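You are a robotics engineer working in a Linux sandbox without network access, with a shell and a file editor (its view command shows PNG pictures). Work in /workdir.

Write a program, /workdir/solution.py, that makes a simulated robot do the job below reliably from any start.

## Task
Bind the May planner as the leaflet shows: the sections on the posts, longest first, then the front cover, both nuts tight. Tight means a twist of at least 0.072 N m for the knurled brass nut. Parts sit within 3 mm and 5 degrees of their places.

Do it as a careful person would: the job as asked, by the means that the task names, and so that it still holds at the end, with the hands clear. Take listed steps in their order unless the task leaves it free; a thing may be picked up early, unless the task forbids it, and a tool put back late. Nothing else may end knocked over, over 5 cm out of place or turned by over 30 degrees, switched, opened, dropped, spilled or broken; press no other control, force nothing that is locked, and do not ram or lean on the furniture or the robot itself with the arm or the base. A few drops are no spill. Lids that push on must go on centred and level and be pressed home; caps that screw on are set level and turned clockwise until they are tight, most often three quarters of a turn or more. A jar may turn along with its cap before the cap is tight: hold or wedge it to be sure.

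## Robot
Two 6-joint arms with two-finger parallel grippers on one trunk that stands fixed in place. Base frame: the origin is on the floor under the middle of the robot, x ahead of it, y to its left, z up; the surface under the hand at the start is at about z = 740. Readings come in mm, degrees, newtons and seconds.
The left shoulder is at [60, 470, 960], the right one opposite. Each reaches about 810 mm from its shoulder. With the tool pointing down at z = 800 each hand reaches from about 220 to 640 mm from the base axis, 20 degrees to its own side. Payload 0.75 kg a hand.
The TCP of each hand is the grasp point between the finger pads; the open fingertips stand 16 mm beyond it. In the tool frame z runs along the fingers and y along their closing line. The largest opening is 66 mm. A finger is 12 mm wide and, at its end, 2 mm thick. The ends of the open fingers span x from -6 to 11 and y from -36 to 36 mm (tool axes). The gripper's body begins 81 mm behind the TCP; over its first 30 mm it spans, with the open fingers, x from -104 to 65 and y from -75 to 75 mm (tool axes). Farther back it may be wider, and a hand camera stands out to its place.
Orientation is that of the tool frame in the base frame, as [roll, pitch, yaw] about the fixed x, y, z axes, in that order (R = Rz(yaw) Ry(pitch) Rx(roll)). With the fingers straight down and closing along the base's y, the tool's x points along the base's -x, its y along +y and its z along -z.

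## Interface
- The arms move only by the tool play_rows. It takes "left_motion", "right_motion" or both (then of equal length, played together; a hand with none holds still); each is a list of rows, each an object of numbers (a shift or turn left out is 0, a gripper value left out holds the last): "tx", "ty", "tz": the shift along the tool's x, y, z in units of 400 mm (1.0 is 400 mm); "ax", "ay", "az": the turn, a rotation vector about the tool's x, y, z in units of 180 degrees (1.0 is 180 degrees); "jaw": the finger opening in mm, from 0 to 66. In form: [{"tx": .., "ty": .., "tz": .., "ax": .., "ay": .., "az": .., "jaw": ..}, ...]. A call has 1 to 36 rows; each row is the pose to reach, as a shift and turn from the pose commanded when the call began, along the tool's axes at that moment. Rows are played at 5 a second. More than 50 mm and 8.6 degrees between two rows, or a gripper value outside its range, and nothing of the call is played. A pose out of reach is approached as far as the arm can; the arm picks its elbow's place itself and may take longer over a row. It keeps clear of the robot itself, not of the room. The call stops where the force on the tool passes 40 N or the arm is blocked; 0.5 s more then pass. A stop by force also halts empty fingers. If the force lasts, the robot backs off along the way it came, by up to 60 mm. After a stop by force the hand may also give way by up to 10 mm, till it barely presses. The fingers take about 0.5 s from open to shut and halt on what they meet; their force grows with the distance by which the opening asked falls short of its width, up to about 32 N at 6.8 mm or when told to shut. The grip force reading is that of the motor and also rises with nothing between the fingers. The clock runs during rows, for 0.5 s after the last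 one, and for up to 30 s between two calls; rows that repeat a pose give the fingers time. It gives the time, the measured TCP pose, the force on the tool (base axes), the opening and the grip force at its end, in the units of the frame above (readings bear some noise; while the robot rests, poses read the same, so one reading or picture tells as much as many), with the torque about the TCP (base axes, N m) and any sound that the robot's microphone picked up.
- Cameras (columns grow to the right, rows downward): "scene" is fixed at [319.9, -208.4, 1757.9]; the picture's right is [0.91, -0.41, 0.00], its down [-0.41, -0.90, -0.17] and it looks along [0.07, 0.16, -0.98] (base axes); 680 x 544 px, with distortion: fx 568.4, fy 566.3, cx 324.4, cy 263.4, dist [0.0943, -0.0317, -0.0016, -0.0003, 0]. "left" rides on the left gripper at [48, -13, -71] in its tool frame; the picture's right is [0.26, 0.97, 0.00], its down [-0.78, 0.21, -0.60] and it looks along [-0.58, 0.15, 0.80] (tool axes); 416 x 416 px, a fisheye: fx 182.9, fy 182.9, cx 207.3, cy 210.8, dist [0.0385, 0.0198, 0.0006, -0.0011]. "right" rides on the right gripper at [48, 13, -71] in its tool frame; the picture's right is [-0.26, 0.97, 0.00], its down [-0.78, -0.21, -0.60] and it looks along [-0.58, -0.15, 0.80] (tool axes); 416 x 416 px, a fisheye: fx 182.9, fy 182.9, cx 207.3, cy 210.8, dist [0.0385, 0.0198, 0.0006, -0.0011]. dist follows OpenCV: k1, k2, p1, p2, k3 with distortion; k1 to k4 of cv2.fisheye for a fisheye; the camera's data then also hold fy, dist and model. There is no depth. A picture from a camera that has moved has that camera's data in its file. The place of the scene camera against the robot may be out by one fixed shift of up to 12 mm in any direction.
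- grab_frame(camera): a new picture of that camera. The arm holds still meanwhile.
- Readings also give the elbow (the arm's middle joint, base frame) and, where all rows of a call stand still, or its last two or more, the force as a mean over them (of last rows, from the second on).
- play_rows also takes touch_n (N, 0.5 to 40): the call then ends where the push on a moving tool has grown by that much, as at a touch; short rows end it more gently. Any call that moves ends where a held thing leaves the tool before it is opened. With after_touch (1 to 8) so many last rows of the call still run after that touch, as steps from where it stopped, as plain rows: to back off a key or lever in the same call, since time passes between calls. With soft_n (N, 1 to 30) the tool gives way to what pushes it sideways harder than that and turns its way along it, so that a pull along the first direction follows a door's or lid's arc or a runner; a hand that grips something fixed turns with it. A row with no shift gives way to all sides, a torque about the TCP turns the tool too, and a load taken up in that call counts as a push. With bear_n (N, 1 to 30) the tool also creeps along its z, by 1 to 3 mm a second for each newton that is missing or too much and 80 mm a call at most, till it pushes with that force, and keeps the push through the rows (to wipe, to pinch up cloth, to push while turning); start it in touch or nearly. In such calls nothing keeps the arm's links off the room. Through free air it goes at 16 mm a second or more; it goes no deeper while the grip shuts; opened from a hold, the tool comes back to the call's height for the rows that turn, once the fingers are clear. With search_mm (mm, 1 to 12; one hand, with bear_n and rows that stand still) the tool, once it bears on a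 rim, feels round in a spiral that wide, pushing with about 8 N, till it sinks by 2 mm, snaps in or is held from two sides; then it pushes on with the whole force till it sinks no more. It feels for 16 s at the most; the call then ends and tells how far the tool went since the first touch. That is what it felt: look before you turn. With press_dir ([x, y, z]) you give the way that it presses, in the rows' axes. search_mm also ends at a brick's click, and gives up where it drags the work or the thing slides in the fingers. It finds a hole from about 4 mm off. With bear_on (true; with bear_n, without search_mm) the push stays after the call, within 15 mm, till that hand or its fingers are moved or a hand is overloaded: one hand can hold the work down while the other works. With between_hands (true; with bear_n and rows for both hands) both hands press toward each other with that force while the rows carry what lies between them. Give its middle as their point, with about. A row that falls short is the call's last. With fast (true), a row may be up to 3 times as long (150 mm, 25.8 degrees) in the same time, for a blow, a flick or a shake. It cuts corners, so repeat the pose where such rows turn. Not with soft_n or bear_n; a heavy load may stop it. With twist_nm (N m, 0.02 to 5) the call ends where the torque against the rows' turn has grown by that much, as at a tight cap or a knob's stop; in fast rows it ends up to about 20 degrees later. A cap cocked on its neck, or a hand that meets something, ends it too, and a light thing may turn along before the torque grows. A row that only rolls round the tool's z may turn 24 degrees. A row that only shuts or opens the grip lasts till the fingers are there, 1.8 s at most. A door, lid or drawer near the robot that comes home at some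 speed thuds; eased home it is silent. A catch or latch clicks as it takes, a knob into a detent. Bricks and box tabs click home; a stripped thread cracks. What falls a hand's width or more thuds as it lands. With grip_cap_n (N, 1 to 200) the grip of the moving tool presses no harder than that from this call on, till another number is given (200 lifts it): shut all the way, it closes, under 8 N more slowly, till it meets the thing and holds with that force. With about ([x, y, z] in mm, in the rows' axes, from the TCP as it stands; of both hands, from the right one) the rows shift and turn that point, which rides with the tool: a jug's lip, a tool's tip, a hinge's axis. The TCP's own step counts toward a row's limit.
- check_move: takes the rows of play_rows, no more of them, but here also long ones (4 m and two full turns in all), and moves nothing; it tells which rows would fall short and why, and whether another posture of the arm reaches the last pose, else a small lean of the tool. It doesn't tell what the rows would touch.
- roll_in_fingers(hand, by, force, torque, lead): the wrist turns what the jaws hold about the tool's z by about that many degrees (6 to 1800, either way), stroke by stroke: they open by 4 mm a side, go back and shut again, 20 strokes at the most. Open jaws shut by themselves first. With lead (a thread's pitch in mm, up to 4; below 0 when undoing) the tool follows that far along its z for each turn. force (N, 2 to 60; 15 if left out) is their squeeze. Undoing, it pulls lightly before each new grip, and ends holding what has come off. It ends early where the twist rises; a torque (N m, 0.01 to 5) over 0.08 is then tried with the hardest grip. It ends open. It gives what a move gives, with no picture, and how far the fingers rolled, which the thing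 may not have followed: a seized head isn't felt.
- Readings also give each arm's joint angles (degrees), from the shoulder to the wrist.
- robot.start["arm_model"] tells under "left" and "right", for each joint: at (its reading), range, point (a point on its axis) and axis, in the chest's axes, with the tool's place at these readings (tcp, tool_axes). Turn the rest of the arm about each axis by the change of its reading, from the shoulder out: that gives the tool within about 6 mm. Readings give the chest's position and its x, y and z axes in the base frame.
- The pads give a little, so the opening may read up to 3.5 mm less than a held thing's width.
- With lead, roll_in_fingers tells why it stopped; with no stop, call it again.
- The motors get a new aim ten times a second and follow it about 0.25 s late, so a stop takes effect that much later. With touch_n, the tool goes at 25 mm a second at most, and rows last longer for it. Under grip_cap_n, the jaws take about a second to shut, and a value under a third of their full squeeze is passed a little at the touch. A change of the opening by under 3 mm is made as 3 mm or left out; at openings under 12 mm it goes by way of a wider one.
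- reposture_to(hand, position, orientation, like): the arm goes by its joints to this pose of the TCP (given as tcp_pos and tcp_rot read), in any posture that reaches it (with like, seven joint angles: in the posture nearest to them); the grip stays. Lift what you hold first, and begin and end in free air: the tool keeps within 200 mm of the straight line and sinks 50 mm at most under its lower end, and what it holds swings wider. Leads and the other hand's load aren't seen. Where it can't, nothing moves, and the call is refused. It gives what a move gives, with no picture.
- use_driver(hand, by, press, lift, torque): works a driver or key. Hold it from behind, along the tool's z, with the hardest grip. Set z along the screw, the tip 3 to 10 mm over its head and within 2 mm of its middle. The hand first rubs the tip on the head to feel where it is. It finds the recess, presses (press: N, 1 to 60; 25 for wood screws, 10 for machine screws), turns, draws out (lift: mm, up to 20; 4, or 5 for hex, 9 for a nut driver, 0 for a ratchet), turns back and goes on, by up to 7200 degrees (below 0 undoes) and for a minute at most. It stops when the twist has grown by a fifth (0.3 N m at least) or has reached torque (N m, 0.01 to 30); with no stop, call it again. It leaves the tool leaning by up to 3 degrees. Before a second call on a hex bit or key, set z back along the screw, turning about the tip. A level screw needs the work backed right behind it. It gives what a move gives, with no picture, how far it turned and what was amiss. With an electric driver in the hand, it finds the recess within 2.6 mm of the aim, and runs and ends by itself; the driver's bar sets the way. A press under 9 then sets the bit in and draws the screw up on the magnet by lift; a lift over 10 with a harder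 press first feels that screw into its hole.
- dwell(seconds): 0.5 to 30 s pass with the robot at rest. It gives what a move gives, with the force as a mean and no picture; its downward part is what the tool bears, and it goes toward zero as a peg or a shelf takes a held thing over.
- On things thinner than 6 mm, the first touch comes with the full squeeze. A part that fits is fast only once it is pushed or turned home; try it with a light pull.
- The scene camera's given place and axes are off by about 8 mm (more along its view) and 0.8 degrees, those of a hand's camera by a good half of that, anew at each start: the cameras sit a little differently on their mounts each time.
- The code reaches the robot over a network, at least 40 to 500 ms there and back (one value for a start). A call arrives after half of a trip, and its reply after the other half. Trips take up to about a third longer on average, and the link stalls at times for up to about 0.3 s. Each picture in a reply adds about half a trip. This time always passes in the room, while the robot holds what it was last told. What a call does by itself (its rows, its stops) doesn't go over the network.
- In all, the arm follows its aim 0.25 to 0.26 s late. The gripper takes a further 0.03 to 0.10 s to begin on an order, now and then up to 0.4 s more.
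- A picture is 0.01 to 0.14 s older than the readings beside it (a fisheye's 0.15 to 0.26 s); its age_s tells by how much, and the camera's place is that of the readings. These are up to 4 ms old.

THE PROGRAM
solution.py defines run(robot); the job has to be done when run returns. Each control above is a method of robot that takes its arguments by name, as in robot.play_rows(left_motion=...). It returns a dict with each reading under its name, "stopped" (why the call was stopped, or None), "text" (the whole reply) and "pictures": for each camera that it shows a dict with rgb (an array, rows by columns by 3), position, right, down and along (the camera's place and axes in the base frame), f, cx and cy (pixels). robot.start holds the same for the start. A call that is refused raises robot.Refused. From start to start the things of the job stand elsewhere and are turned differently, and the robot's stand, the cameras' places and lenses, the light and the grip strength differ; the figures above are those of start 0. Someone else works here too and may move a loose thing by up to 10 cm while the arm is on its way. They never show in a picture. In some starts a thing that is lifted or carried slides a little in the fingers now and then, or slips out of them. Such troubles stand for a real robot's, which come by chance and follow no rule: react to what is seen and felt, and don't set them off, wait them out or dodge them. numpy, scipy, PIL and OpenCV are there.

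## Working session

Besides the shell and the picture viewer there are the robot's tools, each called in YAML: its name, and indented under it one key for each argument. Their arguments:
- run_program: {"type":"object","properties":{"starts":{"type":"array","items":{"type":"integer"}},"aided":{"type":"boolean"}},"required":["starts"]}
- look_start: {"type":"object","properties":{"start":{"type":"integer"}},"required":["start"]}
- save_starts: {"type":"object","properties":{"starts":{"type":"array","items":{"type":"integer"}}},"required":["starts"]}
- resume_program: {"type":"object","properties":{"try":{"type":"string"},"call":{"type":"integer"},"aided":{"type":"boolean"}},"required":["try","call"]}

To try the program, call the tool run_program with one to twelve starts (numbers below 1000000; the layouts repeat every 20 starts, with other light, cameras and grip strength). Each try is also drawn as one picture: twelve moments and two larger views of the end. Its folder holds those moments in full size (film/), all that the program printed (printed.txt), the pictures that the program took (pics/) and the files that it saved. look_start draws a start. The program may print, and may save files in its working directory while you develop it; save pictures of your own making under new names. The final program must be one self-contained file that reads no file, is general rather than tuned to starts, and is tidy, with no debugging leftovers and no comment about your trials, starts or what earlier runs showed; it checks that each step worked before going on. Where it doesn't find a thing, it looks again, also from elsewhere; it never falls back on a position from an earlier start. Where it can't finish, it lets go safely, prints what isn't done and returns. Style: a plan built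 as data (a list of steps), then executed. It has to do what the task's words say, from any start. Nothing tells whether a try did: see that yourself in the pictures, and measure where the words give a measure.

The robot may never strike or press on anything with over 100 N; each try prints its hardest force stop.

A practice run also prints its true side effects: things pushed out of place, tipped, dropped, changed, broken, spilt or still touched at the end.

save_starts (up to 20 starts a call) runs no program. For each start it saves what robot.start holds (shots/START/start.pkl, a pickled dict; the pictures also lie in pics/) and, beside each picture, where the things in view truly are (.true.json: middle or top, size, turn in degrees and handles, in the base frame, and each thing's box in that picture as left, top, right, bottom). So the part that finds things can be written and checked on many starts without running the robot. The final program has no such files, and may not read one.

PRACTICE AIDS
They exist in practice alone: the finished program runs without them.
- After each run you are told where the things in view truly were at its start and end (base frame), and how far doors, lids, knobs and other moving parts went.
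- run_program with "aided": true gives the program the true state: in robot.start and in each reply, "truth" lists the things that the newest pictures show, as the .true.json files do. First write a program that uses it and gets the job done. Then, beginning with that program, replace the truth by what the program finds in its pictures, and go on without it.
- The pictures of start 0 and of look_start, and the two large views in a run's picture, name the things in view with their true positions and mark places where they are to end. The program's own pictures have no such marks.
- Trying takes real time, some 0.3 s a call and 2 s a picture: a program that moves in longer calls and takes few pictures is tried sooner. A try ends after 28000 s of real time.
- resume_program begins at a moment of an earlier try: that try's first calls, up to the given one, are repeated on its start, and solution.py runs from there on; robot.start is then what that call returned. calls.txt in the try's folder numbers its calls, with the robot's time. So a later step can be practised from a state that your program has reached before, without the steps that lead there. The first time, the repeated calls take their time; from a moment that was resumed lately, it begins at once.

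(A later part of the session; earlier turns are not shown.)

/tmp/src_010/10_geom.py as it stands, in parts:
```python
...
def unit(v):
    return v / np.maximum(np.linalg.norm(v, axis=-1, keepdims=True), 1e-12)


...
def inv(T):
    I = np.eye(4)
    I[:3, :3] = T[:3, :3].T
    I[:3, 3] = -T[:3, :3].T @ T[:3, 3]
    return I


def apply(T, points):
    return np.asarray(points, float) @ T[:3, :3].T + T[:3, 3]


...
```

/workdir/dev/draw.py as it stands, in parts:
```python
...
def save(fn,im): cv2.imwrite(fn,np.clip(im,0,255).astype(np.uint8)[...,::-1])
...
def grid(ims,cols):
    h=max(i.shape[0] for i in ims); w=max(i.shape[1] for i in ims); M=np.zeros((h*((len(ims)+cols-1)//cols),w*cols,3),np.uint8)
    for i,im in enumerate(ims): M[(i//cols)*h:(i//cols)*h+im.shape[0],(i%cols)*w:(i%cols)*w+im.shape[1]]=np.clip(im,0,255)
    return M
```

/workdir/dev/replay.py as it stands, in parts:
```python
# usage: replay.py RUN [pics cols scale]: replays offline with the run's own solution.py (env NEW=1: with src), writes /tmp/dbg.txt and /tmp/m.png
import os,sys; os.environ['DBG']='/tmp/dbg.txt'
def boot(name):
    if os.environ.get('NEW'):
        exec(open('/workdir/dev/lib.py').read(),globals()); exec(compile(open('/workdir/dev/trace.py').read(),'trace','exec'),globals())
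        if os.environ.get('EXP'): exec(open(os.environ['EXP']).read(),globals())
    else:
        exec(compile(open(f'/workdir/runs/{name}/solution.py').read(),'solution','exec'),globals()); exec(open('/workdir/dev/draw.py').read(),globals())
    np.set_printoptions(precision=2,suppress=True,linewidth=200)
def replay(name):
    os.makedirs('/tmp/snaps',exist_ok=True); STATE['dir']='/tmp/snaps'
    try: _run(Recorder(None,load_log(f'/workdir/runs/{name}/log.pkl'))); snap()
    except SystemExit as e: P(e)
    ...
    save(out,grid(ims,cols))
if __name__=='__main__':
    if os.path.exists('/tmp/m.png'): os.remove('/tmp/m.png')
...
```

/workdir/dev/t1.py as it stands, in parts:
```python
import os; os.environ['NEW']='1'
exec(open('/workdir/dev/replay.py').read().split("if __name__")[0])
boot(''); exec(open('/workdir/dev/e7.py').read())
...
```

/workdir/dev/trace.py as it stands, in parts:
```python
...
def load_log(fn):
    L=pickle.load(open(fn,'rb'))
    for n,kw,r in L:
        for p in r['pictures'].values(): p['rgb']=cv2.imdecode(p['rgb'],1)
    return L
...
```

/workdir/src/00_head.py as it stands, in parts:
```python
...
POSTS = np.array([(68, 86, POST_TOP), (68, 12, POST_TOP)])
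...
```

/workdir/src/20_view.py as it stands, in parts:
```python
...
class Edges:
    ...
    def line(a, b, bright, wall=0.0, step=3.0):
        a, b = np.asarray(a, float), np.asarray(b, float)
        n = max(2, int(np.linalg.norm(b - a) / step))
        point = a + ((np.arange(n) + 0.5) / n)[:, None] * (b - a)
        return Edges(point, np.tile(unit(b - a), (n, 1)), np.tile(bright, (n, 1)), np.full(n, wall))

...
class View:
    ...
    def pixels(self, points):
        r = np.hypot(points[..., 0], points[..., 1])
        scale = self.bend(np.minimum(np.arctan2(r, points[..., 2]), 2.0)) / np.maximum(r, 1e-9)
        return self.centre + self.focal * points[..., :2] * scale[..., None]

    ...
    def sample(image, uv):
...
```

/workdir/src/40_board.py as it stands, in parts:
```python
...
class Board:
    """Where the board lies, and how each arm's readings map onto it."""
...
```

```bash
cd /workdir; ls runs/019_start1/pics | head -50 | tr '\n' ' '; cat dev/draw.py dev/mont.py dev/lib.py; cat runs/019_start1/printed.txt | head; python dev/replay.py 019_start1 "[19,20,21,31,32]" 3 2
```

```text
000_left.json 000_left.png 000_right.json 000_right.png 000_scene.json 000_scene.png 003_left.json 003_left.png 004_right.json 004_right.png 007_left.json 007_left.png 008_right.json 008_right.png 010_left.json 010_left.png 011_right.json 011_right.png 013_left.json 013_left.png 014_right.json 014_right.png 038_left.json 038_left.png 039_right.json 039_right.png 042_left.json 042_left.png 044_left.json 044_left.png 051_right.json 051_right.png 053_right.json 053_right.png 059_left.json 059_left.png 062_left.json 062_left.png 076_left.json 076_left.png 078_left.json 078_left.png 085_left.json 085_left.png 092_left.json 092_left.png 104_right.json 104_right.png 106_right.json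 106_right.png np.set_printoptions(precision=2,suppress=True,linewidth=200)
def save(fn,im): cv2.imwrite(fn,np.clip(im,0,255).astype(np.uint8)[...,::-1])
def draw(v,sets,k=2,mask=True):
    im=cv2.resize(v.rgb,None,fx=k,fy=k,interpolation=cv2.INTER_CUBIC).clip(0,255).astype(np.uint8).copy()
    if mask:
        cs,_=cv2.findContours(cv2.resize(v.free.astype(np.uint8),None,fx=k,fy=k,interpolation=cv2.INTER_NEAREST),cv2.RETR_LIST,cv2.CHAIN_APPROX_NONE); cv2.drawContours(im,cs,-1,(255,255,0),1)
    for P,col in sets:
        for u in v.pixels(P): cv2.circle(im,tuple(np.round(((u+.5)*k-.5)*4).astype(int).tolist()),3,col,-1,shift=2)
    return im
def grid(ims,cols):
    h=max(i.shape[0] for i in ims); w=max(i.shape[1] for i in ims); M=np.zeros((h*((len(ims)+cols-1)//cols),w*cols,3),np.uint8)
    for i,im in enumerate(ims): M[(i//cols)*h:(i//cols)*h+im.shape[0],(i%cols)*w:(i%cols)*w+im.shape[1]]=np.clip(im,0,255)
    return M
import sys
from PIL import Image
out=sys.argv[1]; cols=int(sys.argv[2]); sc=float(sys.argv[3]); fs=sys.argv[4:]
ims=[Image.open(f).convert('RGB') for f in fs]
ims=[im.resize((int(im.width*sc),int(im.height*sc)),Image.LANCZOS) for im in ims]
w=max(i.width for i in ims); h=max(i.height for i in ims)
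M=Image.new('RGB',(w*cols,h*((len(ims)+cols-1)//cols)))
for i,im in enumerate(ims): M.paste(im,((i%cols)*w,(i//cols)*h))
M.save(out)
import glob,pickle,os,sys,json
for _f in sorted(glob.glob('/workdir/src/*.py')): exec(compile(open(_f).read(),_f,'exec'))
exec(open('/workdir/dev/draw.py').read())
def TRACE(*a): pass
Trying to put the blue section on the posts: the blue section doesn't lie on the stack
Trying to put the purple section on the posts: the purple section doesn't lie on the stack
Trying to put the purple section on the posts: row 1 steps farther than a row can; nothing moved
Trying to put the purple section on the posts: row 1 steps farther than a row can; nothing moved
Trying to put the purple section on the posts: row 1 steps farther than a row can; nothing moved
Trying to put the purple section on the posts: row 1 steps farther than a row can; nothing moved
Not done: put the purple section on the posts; put the orange section on the posts; put the yellow section on the posts; put the green section on the posts; put the red section on the posts; put the pink section on the posts; put the front cover on the posts; bring the posts within upright reach; screw the first nut tight; screw the second nut tight; slide the board back to its place
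Trying to put the blue section on the posts: the blue section doesn't lie on the stack
Trying to put the purple section on the posts: the purple section doesn't lie on the stack
```

View /tmp/m.png

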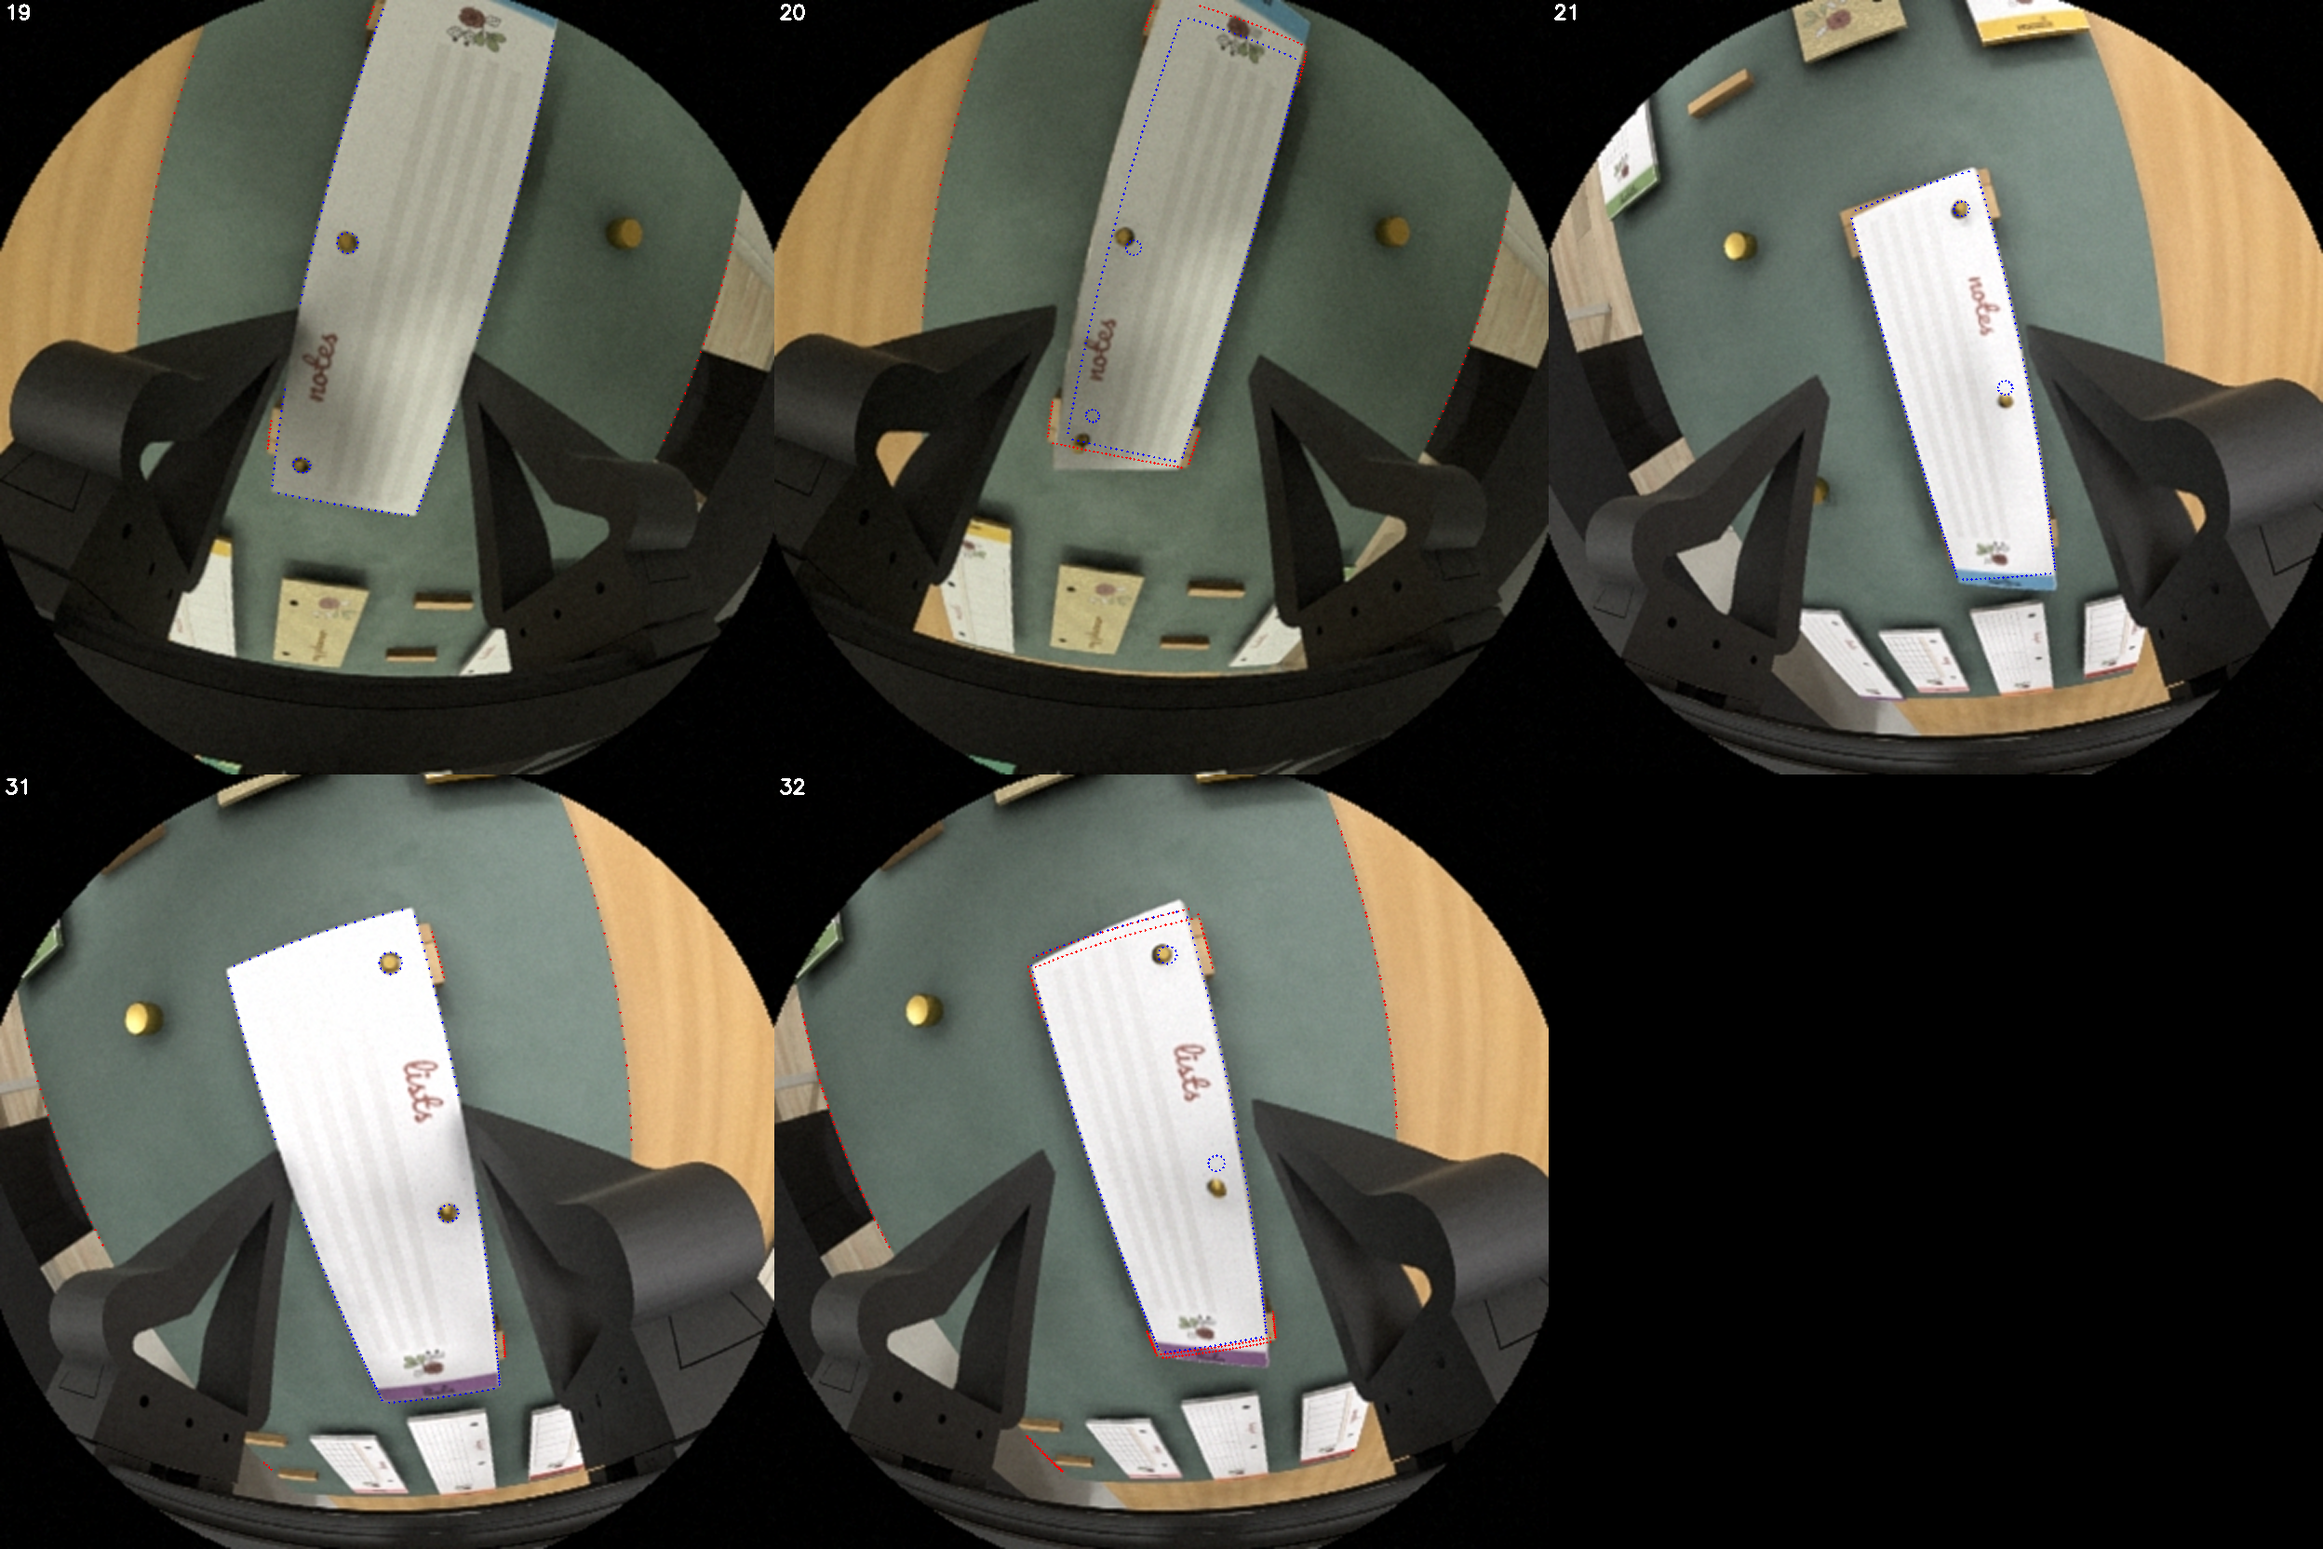

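```bash
cd /workdir; cat > /tmp/a.py <<'E'
import os; os.environ['DBG']='/tmp/dbg.txt'
exec(open('/workdir/dev/replay.py').read().split("if __name__")[0])
import sys
ims=[]
for name in ['019_start1','019_start4','019_start7']:
    boot(name)
    L=load_log(f'/workdir/runs/{name}/log.pkl')
    keep=[]
    ot=Board.track
    def tr(self,arm,view,*a):
        r=ot(self,arm,view,*a); keep.append((STATE['pics'],view))
        if STATE['pics']>=14: raise SystemExit
        return r
    Board.track=tr
    replay(name)
    for n,v in keep:
        if n in (12,14):
            for p in POSTS:
                eye=inv(v.board)[:3,3]; d=unit((p-eye)*[1,1,0]); s=np.cross(Z,d)
                a,z=np.meshgrid(np.arange(-7,7,0.05),np.arange(58,30,-0.05))
                pts=p*[1,1,0]+a[...,None]*s+z[...,None]*Z
                im=v.sample(v.rgb,v.pixels(apply(v.board,pts))).clip(0,255).astype(np.uint8).copy()
                for zz in (53,46,40): cv2.line(im,(0,int((58-zz)*20)),(20,int((58-zz)*20)),(255,0,0),1)
                cv2.putText(im,'%d el%.0f'%(n,np.degrees(np.arcsin(-unit(p-eye)[2]))),(5,20),0,.6,(255,255,255),2)
                ims.append(im)
save('/tmp/m.png',grid(ims,6))
E
python /tmp/a.py
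```

```text
(no output)
```

View /tmp/m.png

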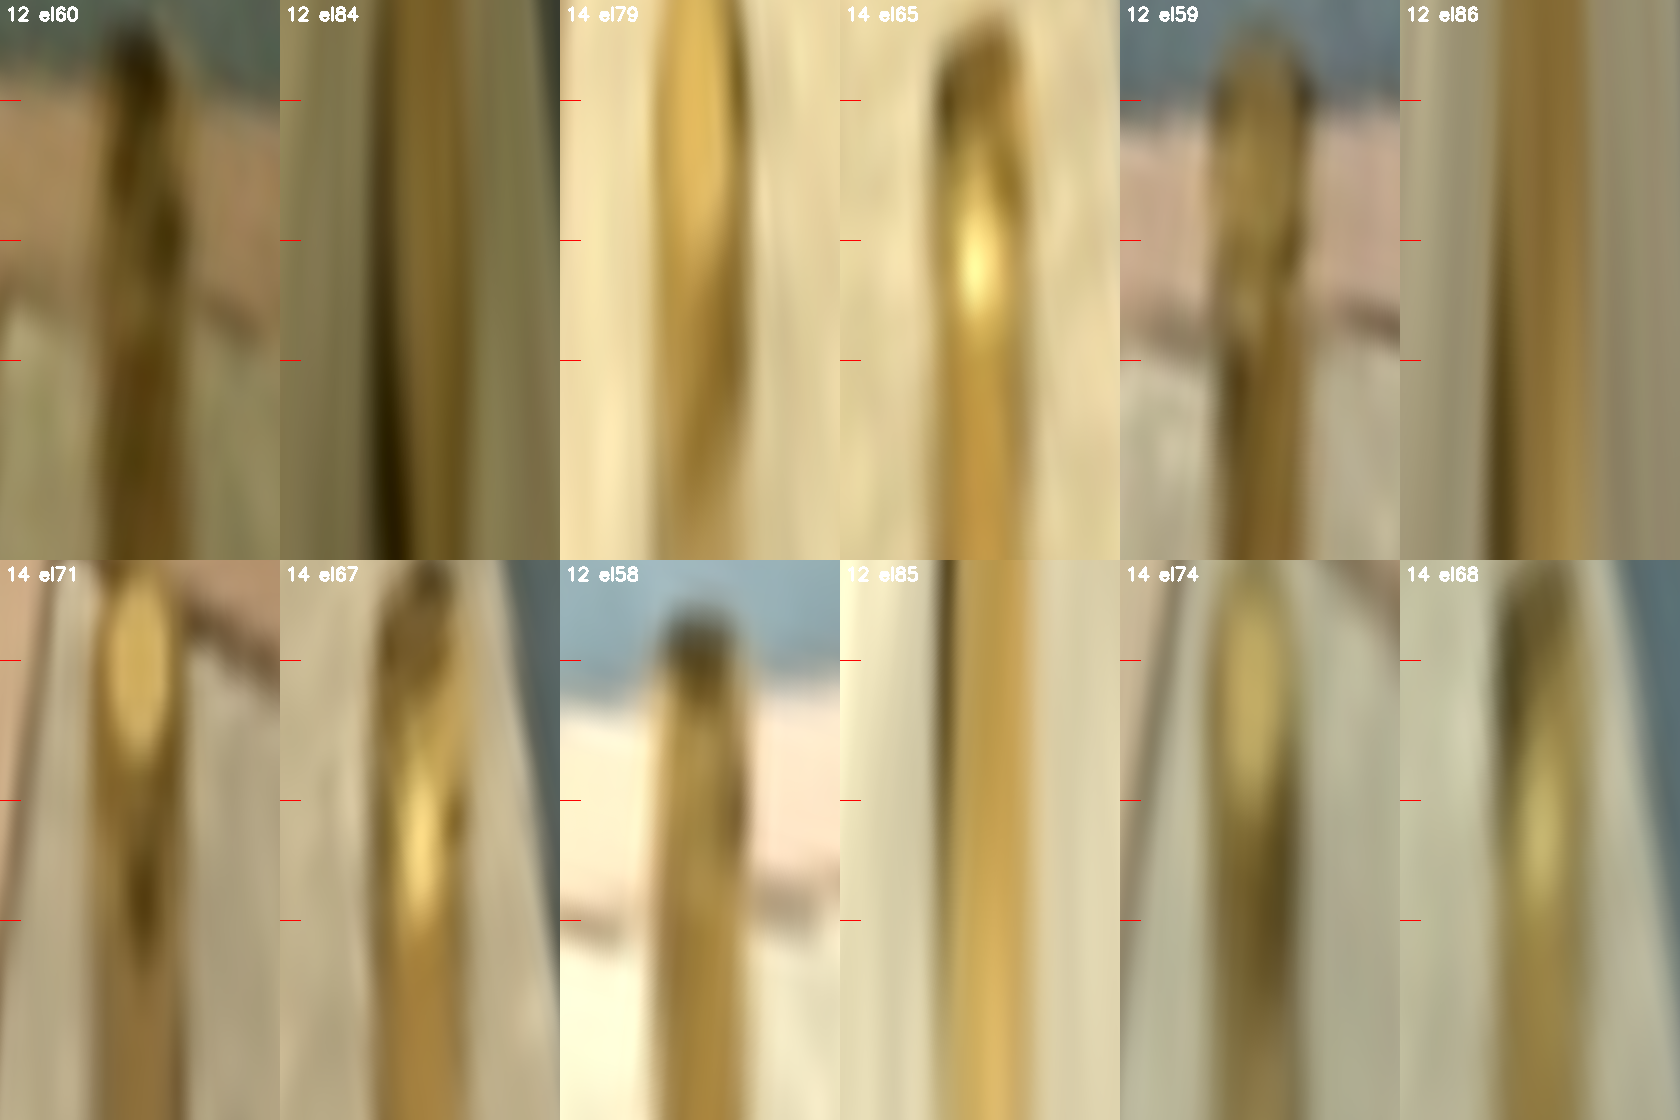

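```bash
cd /workdir; for s in 1 18 7 4; do ls -l --time-style=full-iso runs/019_start$s/ | awk '{print $7,$9}' | sort | sed -n '2p;$p'; tail -1 runs/019_start$s/calls.txt | cut -c1-150; done; grep -A6 "holes" runs/019_start7/dbg.txt | cut -c1-100 | head -70
```

```text
00:00:00.000000000 calls.txt
04:06:52.241867552 film
197 300.9 s play_rows
00:00:00.000000000 calls.txt
04:06:48.865867409 film
180 291.2 s play_rows
00:00:00.000000000 calls.txt
04:23:47.605910378 film
617 1015.2 s play_rows
00:00:00.000000000 calls.txt
04:10:40.917877197 film
274 495.8 s play_rows
[70/19] holes [-0.6  0.5 -5.1 -0.4  0.6 -8.7]
[70/19]   low [-0.6  0.4 27.7] yaw 0.15 push 0.0 lag 0.0
[71/19]   low [-0.4  0.5 26.1] yaw 0.20 push 0.2 lag 1.8
[72/19]   low [-0.3  0.3 23.2] yaw 0.20 push 1.0 lag 2.0
[73/19]   low [-0.8  0.6 17.3] yaw 0.23 push -0.2 lag 0.0
[74/19]   low [ 0.7 -0.8 16.4] yaw -0.07 push 1.6 lag 2.4
[75/19]   low [-0.2 -0.8 13.5] yaw -0.12 push 0.5 lag 2.4
--
[110/25] holes [-0.4  0.1 -5.4 -0.9  0.1 -5.4]
[110/25]   low [-0.6  0.1 26.2] yaw -0.40 push 0.0 lag 0.0
[111/25]   low [ 0.1 -0.2 25.9] yaw -0.17 push 1.9 lag 3.3
[112/25]   low [ 0.4  0.2 25.9] yaw -0.10 push 4.9 lag 6.0
[115/26] track right 145/156 0.14 at [48. 30. 71.] inn [-0.2 -0.1 -0.3  0.   0.   0. ] sig [0.1 0.1 
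[115/26] seated right 186/204 0.19 inn [ 0.3 -0.3  1.5 -0.3  0.3  0.2] sig [0.1 0.1 0.1 0.1 0.5 0. ]
[118/26] step put the orange section on the posts
--
[143/31] holes [-1.4 -0.  -5.1 -1.5 -0.  -5.8]
[143/31]   low [-1.4 -0.1 22.9] yaw -0.05 push 0.0 lag 0.0
[144/31]   low [ 0.2  0.4 22.6] yaw -0.02 push 2.6 lag 3.0
[145/31]   low [ 1.5  0.6 22.4] yaw -0.09 push 6.5 lag 5.6
[148/32] track right 145/156 0.13 at [48. 31. 68.] inn [-0.1 -0.1 -0.  -0.  -0.1 -0. ] sig [0.1 0.1 
[148/32] seated right 192/193 0.25 inn [ 0.4 -0.2  1.1  0.1  1.   0.3] sig [0.  0.1 0.1 0.1 0.4 0. ]
[151/32] step put the yellow section on the posts
--
[177/37] holes [-0.5  0.6 -6.3 -0.4  0.6 -5.8]
[177/37]   low [-0.3  0.6 17.2] yaw 0.04 push 0.0 lag 0.0
[178/37]   low [ 0.   0.5 12.8] yaw 0.07 push 1.3 lag 0.0
[179/37]   low [ 1.3 -0.4 11.8] yaw 0.05 push 0.9 lag 2.4
[180/37]   low [ 1.4 -0.6  9.9] yaw 0.21 push 2.3 lag 3.5
[181/37]   low [-0.3  0.4  2.4] yaw 0.12 push 0.4 lag 0.0
[182/37]   low [ 0.2 -0.1  2.5] yaw 0.18 push 0.4 lag 2.4
--
[212/43] holes [ 0.1  0.7 -6.5 -0.6  0.7 -6.6]
[212/43]   low [-0.4  0.7 12. ] yaw -0.56 push 0.0 lag 0.0
[213/43]   low [-0.9  1.1  9.7] yaw -0.34 push -5.7 lag 1.2
[214/43]   low [-1.2  1.1  3.2] yaw -0.35 push -5.3 lag 0.0
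[215/43]   low [-0.7  0.8  0.8] yaw 0.06 push -1.5 lag 0.7
[216/43]   low [-0.5  0.6  0.8] yaw 0.06 push -1.3 lag 1.3
[217/43]   low [-0.3  0.5  0.9] yaw 0.09 push -2.0 lag 1.9
--
[259/49] holes [-1.4 -0.5 -4.  -1.3 -0.4 -5.8]
[259/49]   low [-1.3 -0.6  9.8] yaw 0.09 push 0.0 lag 0.0
[260/49]   low [ 0.4 -0.9  4.6] yaw -0.06 push -0.6 lag 0.0
[261/49]   low [ 1.  -0.3  2.4] yaw -0.13 push -0.9 lag 1.2
[262/49]   low [1.2 0.5 1.2] yaw -0.09 push 3.0 lag 2.0
[263/49]   low [1.1 0.4 1.1] yaw -0.09 push 2.1 lag 2.7
[264/49]   low [1.2 0.5 1. ] yaw -0.09 push 3.5 lag 3.1
--
[296/55] holes [-1.5 -0.3 -4.2 -1.4 -0.3 -4.5]
[296/55]   low [-1.4 -0.3  7.1] yaw 0.11 push 0.0 lag 0.0
[297/55]   low [-0.2 -0.   5. ] yaw 0.08 push 1.2 lag 1.4
[298/55]   low [0.2 0.4 4.8] yaw 0.18 push 6.8 lag 4.4
[301/56] track right 100/111 0.10 at [47. 30. 69.] inn [-0.3 -0.1 -0.1 -0.  -0.   0. ] sig [0.1 0.2 
[301/56] seated right 153/153 0.19 inn [-0.1  0.2  0.8  0.2  0.3  0.2] sig [0.  0.1 0.1 0.1 0.3 0. ]
[304/56] step put the front cover on the posts
--
[333/61] holes [ 0.3  0.6 -3.9  0.6  0.6 -4.2]
[333/61]   low [0.4 0.6 2.4] yaw 0.22 push 0.0 lag 0.0
[334/61]   low [0.6 0.5 2.1] yaw 0.21 push 3.2 lag 2.1
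[335/61]   low [ 1.1 -1.   2.1] yaw 0.14 push 3.4 lag 3.6
[336/61]   low [ 1.2 -1.2  2. ] yaw 0.02 push 4.4 lag 4.9
[339/62] track left 137/154 0.13 at [48. 50. 70.] inn [-0.1  0.1  0.2 -0.  -0.   0.1] sig [0.1 0.1 0
[339/62] seated left 97/146 0.08 inn [-0.1 -0.1 -0.  -0.1  0.3  0.7] sig [0.  0.2 0.2 0.2 0.4 0.1]
```

```bash
cd /workdir; sed -n '/step screw the first/,$p' runs/019_start7/dbg.txt | cut -c1-170 | head -150
```

```text
[362/64] step screw the first nut tight
[364/65] track left 130/146 0.15 at [-58.  40. 118.] inn [-8.6  0.1 -3.6 -0.1  0.1 -0.3] sig [0.3 0.3 0.2]
[364/65] nut? [-60. -40.   6.] [-58.89 -40.95  11.27] 36 36 0.3122434836386046 0.2785286
[364/65] nut? [ -32. -214.    6.] [ -28.55 -211.39   11.  ] 18 36 0.36873955890824955 0.22961552
[364/65] nut? [ 120. -293.    6.] [ 116.05 -299.41   12.5 ] 19 36 0.4065005032079803 0.22653559
[364/65] nut? [ 131. -215.    6.] [ 127.68 -211.83   11.53] 17 36 0.5702124284332079 0.21615162
[364/65] nut? [  36. -214.    6.] [  29.11 -217.84   12.44] 18 36 0.3615121904168212 0.21029046
[364/65] nut? [-43. 124.   6.] [-42.4  125.64  11.6 ] 36 36 0.5290378422379514 0.19793613
[364/65] nut? [ 18. -97.   6.] [ 21.37 -92.22  12.04] 19 32 0.47356314478636025 0.18837681
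[364/65] nut? [-118.  293.    6.] [-113.14  291.67   10.72] 14 36 0.2744607433764411 0.17051843
[366/66] nutfit left 36/36 0.44 inn [-0.6 -1.8 -0.1 -0.  -0.   0. ] sig [0.2 0.1 0.3 0.1 0.1 0.1]
[368/67] nutfit left 36/36 0.41 inn [-0.4 -0.1 -0.1 -0.  -0.   0. ] sig [0.2 0.1 0.3 0.1 0.1 0.1]
[369/67]   low [ 0.5 -0.2 21.6] yaw -0.30 push 0.0 lag 0.0
[370/67]   low [-0.1 -0.  19. ] yaw -0.31 push -0.1 lag 0.9
[371/67]   low [-1.1  0.6 15.2] yaw 0.08 push -0.8 lag 0.4
[372/67]   low [-1.   1.6 11.2] yaw 0.37 push 0.5 lag 0.0
[373/67]   low [ 0.7 -0.4 10.6] yaw 0.41 push -0.5 lag 0.0
[374/67]   low [-0.2  0.2 10.3] yaw -0.12 push -0.2 lag 0.0
[375/67]   low [-0.3  0.4  9.5] yaw -0.12 push 2.4 lag 0.7
[376/67]   low [-0.2  0.3  9.4] yaw -0.12 push 5.7 lag 2.0
[377/67]   low [-0.1  0.2  9.4] yaw -0.12 push 8.4 lag 3.1
[379/68] nutfit left 35/36 0.73 inn [-1.9  0.1 -0.   0.  -0.   0. ] sig [0.2 0.1 0.2 0.1 0.1 0.1]
[379/68] in hand [3.87 0.13 4.34]
[383/69] track left 109/109 0.08 at [ 75.  88. 104.] inn [ 1.7  0.8 -0.7 -0.2  0.2 -0.6] sig [0.2 0.2 0.1]
[383/69] nutfit left 24/36 0.63 inn [-1.4  0.1 -0.   0.   0.   0. ] sig [0.2 0.1 0.2 0.1 0.1 0.1]
[383/69] in hand [5.24 0.21 4.35]
[383/69] SETBACK the nut has shifted in the fingers
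[384/69]   low [ 0.3 -3.4 13.1] yaw -0.31 push 0.0 lag 0.0
[385/69]   low [-1.3  0.2  8.2] yaw -0.23 push -0.2 lag 0.0
[386/69]   low [-1.7  0.6  5.3] yaw -0.04 push 0.1 lag 0.6
[387/69]   low [ 0.1 -0.5  2.2] yaw -0.20 push 0.0 lag 1.0
[388/69]   low [ 0.1 -0.5 -0.1] yaw -0.30 push 1.0 lag 0.7
[396/70] track left 129/145 0.15 at [-54.  39. 120.] inn [ 0.2  0.3 -0.1 -0.   0.  -0.1] sig [0.2 0.2 0.2]
[396/70] nut? [-60. -41.   6.] [-59.05 -40.98  11.14] 36 36 0.3109063382126533 0.28439027
[396/70] nut? [ -30. -214.    6.] [ -28.62 -211.22   11.11] 16 36 0.28801073887550294 0.22420219
[396/70] nut? [ 132. -215.    6.] [ 129.38 -211.87   11.74] 17 36 0.45650201603537893 0.21589364
[396/70] nut? [  33. -214.    6.] [  29.19 -217.8    12.84] 17 36 0.300361886289484 0.21298446
[396/70] nut? [-36. 294.   6.] [-29.39 292.14  11.09] 17 36 0.36165277966780857 0.20371926
[396/70] nut? [-54. 294.   6.] [-55.61 299.08  13.19] 16 36 0.296698750003381 0.20069215
[396/70] nut? [ 18. -95.   6.] [ 18.67 -91.81  11.93] 18 36 0.4773059858563924 0.18481407
[396/70] nut? [-39. 121.   6.] [-39.59 122.32  11.59] 36 36 0.4283756592792566 0.17406471
[398/71] nutfit left 36/36 0.44 inn [-0.7 -1.8 -0.1  0.  -0.   0. ] sig [0.2 0.1 0.3 0.1 0.1 0.1]
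[400/72] nutfit left 36/36 0.40 inn [-0.3 -0.3 -0.   0.  -0.   0. ] sig [0.2 0.1 0.3 0.1 0.1 0.1]
[401/72]   low [-0.5 -1.  21.1] yaw -0.30 push 0.0 lag 0.0
[402/72]   low [-1.5  1.8 16.5] yaw 0.08 push -0.2 lag 0.0
[403/72]   low [-0.4 -0.3 12.6] yaw 0.11 push 0.9 lag 0.0
[404/72]   low [-0.5 -0.2 12.3] yaw 0.11 push 0.9 lag 0.3
[405/72]   low [-0.7 -0.2 10.2] yaw 0.01 push 0.0 lag 0.0
[406/72]   low [-0.7 -0.1  9.2] yaw -0.00 push 2.6 lag 0.5
[407/72]   low [-0.6 -0.5  9.6] yaw -0.57 push 8.5 lag 2.3
[409/73] nutfit left 33/36 0.81 inn [-2.   0.1 -0.  -0.  -0.   0. ] sig [0.2 0.1 0.2 0.1 0.1 0.1]
[409/73] in hand [4.05 0.11 4.33]
[413/74] track left 109/109 0.09 at [ 74.  90. 105.] inn [ 0.1  0.1  0.   0.   0.  -0. ] sig [0.1 0.2 0.1]
[413/74] nutfit left 25/36 0.67 inn [-1.7  0.  -0.   0.  -0.   0. ] sig [0.2 0.1 0.2 0.1 0.1 0.1]
[413/74] in hand [5.74 0.12 4.38]
[413/74] SETBACK the nut has shifted in the fingers
[414/74]   low [ 2.5 -2.1 13.4] yaw -0.51 push 0.0 lag 0.0
[415/74]   low [ 0.9 -0.4  9.2] yaw -0.04 push 0.7 lag 0.0
[416/74]   low [ 0.6 -0.7  6.9] yaw -0.04 push 0.3 lag 1.2
[417/74]   low [-0.5 -0.3  2.8] yaw -0.07 push -0.3 lag 0.4
[418/74]   low [-0.5  0.4  0. ] yaw 0.04 push 0.6 lag 0.3
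[426/75] track left 131/147 0.16 at [-51.  39. 120.] inn [-0.   0.1 -0.1 -0.   0.  -0. ] sig [0.2 0.2 0.1]
[426/75] nut? [-60. -41.   6.] [-59.12 -41.02  11.12] 36 36 0.36324115280005825 0.28219232
[426/75] nut? [ 120. -293.    6.] [ 115.72 -299.17   12.65] 19 36 0.3765637366729564 0.22923043
[426/75] nut? [ 132. -215.    6.] [ 129.42 -211.82   11.75] 16 36 0.47389289021816317 0.21444312
[426/75] nut? [ 121. -215.    6.] [ 116.43 -219.18   12.15] 19 36 0.26583466378600906 0.21434312
[426/75] nut? [ -30. -213.    6.] [ -28.59 -210.74   11.27] 15 34 0.32716853701537724 0.20992935
[426/75] nut? [  41. -214.    6.] [  34.53 -217.93   12.59] 14 36 0.4549051581524682 0.20971791
[426/75] nut? [-34. 294.   6.] [-29.53 292.34  10.95] 18 36 0.3196733000034249 0.2034603
[426/75] nut? [-52. 294.   6.] [-57.59 291.98  10.84] 14 36 0.3502331796653368 0.20249029
[428/76] nutfit left 36/36 0.53 inn [-2.   1.1 -0.1  0.  -0.   0. ] sig [0.2 0.2 0.3 0.1 0.1 0.1]
[430/77] nutfit left 36/36 0.64 inn [-0.4  0.2 -0.2  0.  -0.  -0. ] sig [0.2 0.1 0.3 0.1 0.1 0.1]
[431/77]   low [-1.9 -1.  21.4] yaw 0.19 push 0.0 lag 0.0
[432/77]   low [ 0.3 -0.5 18.7] yaw 0.02 push 1.0 lag 0.8
[433/77]   low [ 0.7 -1.3 16.8] yaw 0.13 push 1.3 lag 2.2
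[434/77]   low [ 0.5 -0.8 13.1] yaw 0.13 push 0.1 lag 1.6
[435/77]   low [-0.   0.2 13.1] yaw -0.08 push 0.0 lag 2.3
[436/77]   low [-0.6  1.2 10.1] yaw -0.10 push 1.7 lag 0.0
[437/77]   low [-0.7  1.3  8.8] yaw -0.20 push 0.6 lag 0.2
[438/77]   low [ 0.2 -0.8  8.4] yaw -0.18 push 0.7 lag 1.3
[439/77]   low [ 0.4 -0.8  8.1] yaw -0.18 push 1.4 lag 2.2
[440/77]   low [ 0.4 -1.1  8.1] yaw -0.18 push 5.8 lag 3.3
[442/78] nutfit left 30/36 0.94 inn [-1.3  0.2  0.   0.  -0.   0. ] sig [0.2 0.1 0.2 0.1 0.1 0.1]
[442/78] in hand [3.28 0.2  4.29]
[446/79] track left 125/125 0.09 at [ 77.  89. 108.] inn [ 0.1  0.1 -0.1 -0.   0.  -0. ] sig [0.1 0.1 0.1]
[446/79] nutfit left 25/36 0.66 inn [ 1.   0.4 -0.1 -0.  -0.   0. ] sig [0.2 0.1 0.2 0.1 0.1 0.1]
[446/79] in hand [2.3  0.65 4.37]
[448/80] track left 87/87 0.10 at [69. 85. 80.] inn [ 0.2  0.1 -0.2  0.1 -0.1  0.3] sig [0.1 0.2 0.1]
[448/80]   low [-1.  -0.1 18.2] yaw 0.10 push 0.0 lag 0.0
[449/80]   low [ 0.3 -1.7 15.1] yaw 0.16 push -0.9 lag 0.4
[450/80]   low [-0.4 -1.3 12.4] yaw 0.06 push -0.4 lag 1.1
[451/80]   low [-1.6  1.4  8.6] yaw -0.17 push -0.5 lag 0.0
[452/80]   low [-0.1  1.2  8.5] yaw -0.13 push -0.2 lag 0.0
[453/80]   low [ 1.7 -0.4  8.4] yaw -0.09 push -0.5 lag 0.0
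[454/80]   low [0.1 0.1 6.6] yaw -0.02 push -1.6 lag 0.0
[455/80]   low [0.1 0.1 6.5] yaw -0.02 push -1.2 lag 1.4
[456/80]   low [0.2 0.1 6.5] yaw -0.02 push 0.9 lag 2.6
[457/80]   low [0.6 0.1 6.2] yaw -0.01 push 3.6 lag 3.3
[458/80]   low [0.6 0.1 6.2] yaw -0.01 push 4.8 lag 4.1
[458/80] set -1.8251143206192921
[459/80] stroke 15.1 0.04 [-2.   3.5  7.4]
[462/80]   centre [-0.4 -0.9 -1.8]
[463/80]   centre [-0.6 -0.4 -1.8]
[465/80] stroke 15.1 0.07 [ 2.1 -3.6 -0.5]
[467/80]   centre [ 0.6  1.8 -0.7]
[468/80]   centre [-0.2  0.7 -0.5]
[470/80] stroke 15.1 0.05 [ 0.5 -0.8 -0.5]
[472/80]   centre [-1.7  0.9  0.2]
[473/80]   centre [ 0.3 -1.   0.4]
[474/80]   centre [-0.1 -1.  -0.5]
[475/80]   centre [-0.1  0.3 -0.2]
[477/80] stroke 15.1 0.04 [-1.7 -1.6 -0.2]
[479/80]   centre [0.3 0.5 1.5]
[481/80] stroke 15.3 0.02 [ 0.2 -1.4 -0.3]
[484/80]   centre [ 1.6 -0.3  1.2]
[485/80]   centre [ 0.4 -0.9  1. ]
[486/80]   centre [-1.5  0.   0.2]
[487/80]   centre [ 0.2 -0.2  0.2]
[489/80] stroke 15.3 0.04 [-0.3 -0.3  2.4]
[491/80]   centre [-0.3 -2.4 -0.3]
[492/80]   centre [-0.3  0.1 -0.2]
[494/80] stroke 15.1 0.0 [-0.6 -0.9  0. ]
[496/80]   centre [ 0.2 -1.1 -0.4]
[497/80]   centre [-0.6 -0.7 -1. ]
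[499/80] stroke 14.3 0.05 [ 0.3 -1.2  1.9]
[501/80]   centre [-1.3  0.4 -0.5]
[502/80]   centre [-0.   0.  -0.5]
[504/80] stroke stopped 14.3 -0.09 22.0
[507/80]   centre [ 2.4 -2.7  8.9]
[508/80]   centre [1.6 1.1 9.5]
[509/80]   centre [-1.   1.7  9.5]
[510/80]   centre [0.  0.4 9.6]
[517/80] SETBACK the nut isn't on the post
[526/81] track left 135/149 0.15 at [-44.  37. 126.] inn [-0.2  0.2 -0.1 -0.   0.1 -0.1] sig [0.3 0.2 0.2]
[526/81] nut? [ 120. -293.    6.] [ 115.48 -299.2    12.51] 19 32 0.27449078474745275 0.22345991
[526/81] nut? [ 133. -215.    6.] [ 132.76 -210.81   11.93] 18 36 0.23673981701135213 0.21258125
[526/81] nut? [  37. -214.    6.] [  29.42 -218.11   12.51] 18 36 0.276405358405482 0.20756438
[526/81] nut? [-46. 294.   6.] [-50.34 299.17  13.19] 12 36 0.4176184608711383 0.19898787
[526/81] nut? [-33. 294.   6.] [-29.49 292.31  10.86] 16 36 0.2960395769505075 0.19787472
[526/81] nut? [ 37. 294.   6.] [ 30.16 300.34  12.92] 17 36 0.4020596353291226 0.18829641
[526/81] nut? [-121.  293.    6.] [-116.49  291.91   10.85] 12 36 0.47315023728623057 0.17090307
[526/81] nut? [135. 114.   6.] [126.45 110.86  11.26] 18 36 0.3094978757255079 0.16791043
[528/82] track left 124/140 0.10 at [-48. -61. 124.] inn [ 1.4  0.3  1.4 -0.2  0.3 -1. ] sig [0.4 0.4 0.2]
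[528/82] nut? [ -53. -294.    6.] [ -52.4  -294.32   11.76] 8 36 0.6456400522653725 0.24319017
[528/82] nut? [-34. 293.   6.] [-29.95 292.78  10.79] 16 36 0.23818531245042218 0.21748124
[528/82] nut? [  32. -295.    6.] [  29.75 -298.55   12.85] 18 36 0.31251875141002267 0.20831147
[528/82] nut? [  46. -295.    6.] [  52.48 -291.21   11.61] 14 36 0.5223232888784174 0.20741661
[528/82] nut? [ 39. 214.   6.] [ 30.52 221.19  12.6 ] 17 36 0.23792662088199878 0.2017455
[528/82] nut? [ 31. 293.   6.] [ 29.75 300.12  13.45] 18 36 0.3040729004436372 0.19443129
[528/82] nut? [ 117. -295.    6.] [ 117.1  -299.84   12.18] 20 36 0.34625557069488444 0.19209364
```

```bash
cd /workdir; cat > dev/calls.py <<'E'
import pickle,sys,numpy as np
np.set_printoptions(precision=2,suppress=True,linewidth=200)
L=pickle.load(open(f'/workdir/runs/{sys.argv[1]}/log.pkl','rb')); a,b=int(sys.argv[2]),int(sys.argv[3]); side=sys.argv[4] if len(sys.argv)>4 else 'left'
for i in range(a,min(b+1,len(L))):
    n,kw,r=L[i]
    m=kw.get(side+'_motion')
    s=''
    if m:
        l=m[-1]; s=f"n{len(m)} t{np.array([l['tx'],l['ty'],l['tz']])*400} a{np.array([l['ax'],l['ay'],l['az']])*180} jaw{l.get('jaw','')}"
    o={k:v for k,v in kw.items() if not k.endswith('motion')}
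    if side+'_tcp_pos' in r: print(i,n[:4],s,o if n=='play_rows' and o else '','->',r[side+'_tcp_pos'],r[side+'_tcp_rot'],'F',r[side+'_force'],'T',r[side+'_wrist_torque'][2],'w',r[side+'_gripper_width'],(r['stopped'] or '')[:90])
    else: print(i,n)
E
python dev/calls.py 019_start7 497 517; python dev/replay.py 019_start7 "[68,69,73,74,78,79]" 3 2; python - <<'E'
from PIL import Image
im=Image.open('/tmp/m.png'); W=832
M=Image.new('RGB',(1800,1200))
for i in range(6):
    x,y=(i%3)*W,(i//3)*W
    M.paste(im.crop((x+316,y+280,x+516,y+480)).resize((600,600),Image.LANCZOS),((i%3)*600,(i//3)*600))
M.save('/tmp/m2.png')
E
```

```text
497 play n2 t[-0.99  0.1   0.09] a[-0.03 -0.29  0.03] jaw  -> [469.0, 170.0, 810.2] [-176.0, 5.8, -87.6] F [2.2, -2.2, 1.4] T -0.03 w 30.2 
498 play n6 t[0. 0. 0.] a[0. 0. 0.] jaw6.0 {'grip_cap_n': 21} -> [469.2, 172.2, 810.6] [-176.1, 6.2, -87.2] F [-0.2, 0.3, -0.4] T -0.02 w 15.1 
499 play n15 t[0. 0. 0.] a[  0.    -0.   -90.03] jaw {'twist_nm': 0.07} -> [467.7, 168.6, 809.9] [-174.2, -4.0, 2.4] F [0.3, -1.2, 1.9] T 0.05 w 14.3 
500 play n6 t[0. 0. 0.] a[0. 0. 0.] jaw30.0  -> [468.5, 171.8, 810.5] [-173.9, -3.9, 2.5] F [1.1, -1.0, 1.8] T 0.04 w 30.4 
501 play n15 t[0. 0. 0.] a[-0.    0.   90.18] jaw  -> [468.3, 171.0, 810.7] [-176.2, 6.1, -87.9] F [-0.3, 0.5, 0.0] T -0.05 w 30.4 
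502 play n2 t[ 0.45 -1.23  0.04] a[ 0.35  0.13 -0.04] jaw  -> [469.5, 170.6, 810.7] [-175.8, 6.0, -87.7] F [0.7, 0.4, 1.0] T -0.01 w 30.4 
503 play n6 t[0. 0. 0.] a[0. 0. 0.] jaw6.0 {'grip_cap_n': 21} -> [469.1, 172.1, 810.8] [-176.0, 6.2, -87.5] F [-2.1, 1.5, 0.0] T -0.03 w 14.3 
504 play n15 t[0. 0. 0.] a[  0.    -0.   -90.24] jaw {'twist_nm': 0.07} -> [471.2, 167.6, 811.8] [173.2, 2.2, 159.2] F [-0.2, 0.8, -0.6] T -0.09 w 14.3 stopped in row 7 (left hand): the torque grew by the amount asked; the commanded pose is n
505 play n6 t[0. 0. 0.] a[0. 0. 0.] jaw30.0  -> [471.1, 167.4, 811.8] [173.3, 2.2, 159.7] F [-0.9, -0.6, -0.8] T -0.02 w 30.4 
506 play n7 t[0. 0. 0.] a[   0.      0.   -112.59] jaw  -> [471.7, 166.8, 811.9] [-175.2, 5.2, -87.6] F [1.3, -1.5, -0.2] T -0.04 w 30.4 
507 play n6 t[ -3.34  -3.76 -14.77] a[ 1.39  1.44 -0.52] jaw  -> [471.4, 168.3, 820.0] [-174.3, 4.4, -86.9] F [2.9, -2.1, -0.2] T -0.02 w 30.4 
508 play n4 t[-2.57  2.06 -0.03] a[-0.59 -0.73  0.12] jaw  -> [470.8, 172.0, 820.6] [-174.7, 4.8, -87.0] F [2.2, -2.2, -1.1] T 0.02 w 30.4 
509 play n3 t[ 0.98  1.55 -0.01] a[-0.44  0.28  0.01] jaw  -> [468.4, 172.6, 820.6] [-175.4, 5.0, -86.8] F [0.7, -1.6, -1.1] T 0.03 w 30.4 
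510 play n3 t[ 1.66 -0.84 -0.01] a[ 0.24  0.47 -0.06] jaw  -> [469.3, 171.4, 820.7] [-175.1, 4.6, -86.8] F [0.2, -0.4, -0.6] T -0.01 w 30.4 
511 play n2 t[0. 0. 0.] a[-0.  -0.   1.5] jaw  -> [469.7, 171.1, 820.9] [-175.1, 4.7, -87.9] F [0.9, -0.8, -1.4] T 0.05 w 30.4 
512 play n2 t[0. 0. 0.] a[0.  0.  1.5] jaw  -> [468.8, 170.1, 821.0] [-175.5, 4.5, -89.7] F [0.5, -0.7, -0.4] T 0.05 w 30.4 
513 play n2 t[0. 0. 0.] a[ 0.  -0.   1.5] jaw  -> [469.6, 169.8, 821.1] [-175.4, 4.5, -91.0] F [2.3, -1.6, -0.9] T 0.03 w 30.4 
514 play n2 t[0. 0. 0.] a[-0.  -0.   1.5] jaw  -> [469.4, 170.5, 821.3] [-175.5, 4.7, -92.3] F [1.9, -1.4, -1.0] T 0.03 w 30.4 
515 play n2 t[0. 0. 0.] a[-0.  -0.   1.5] jaw  -> [468.6, 170.6, 821.0] [-175.9, 4.9, -94.3] F [-0.3, 0.7, -1.3] T 0.0 w 30.4 
516 play n2 t[0. 0. 0.] a[-0.  -0.   1.5] jaw  -> [469.6, 169.7, 821.3] [-175.7, 4.8, -95.5] F [1.1, -0.9, 0.2] T 0.0 w 30.4 
517 play n6 t[0. 0. 0.] a[0. 0. 0.] jaw6.0 {'grip_cap_n': 200} -> [468.5, 169.6, 822.2] [-175.9, 5.0, -95.7] F [0.3, -0.4, 0.1] T 0.01 w 6.8 
Trying to screw the first nut tight: the nut has shifted in the fingers
Trying to screw the first nut tight: the nut has shifted in the fingers
Trying to screw the first nut tight: the nut isn't on the post
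Trying to screw the first nut tight: the nut isn't where it was
Trying to screw the first nut tight: the nut won't go on the post
Not done: screw the first nut tight; screw the second nut tight; slide the board back to its place
```

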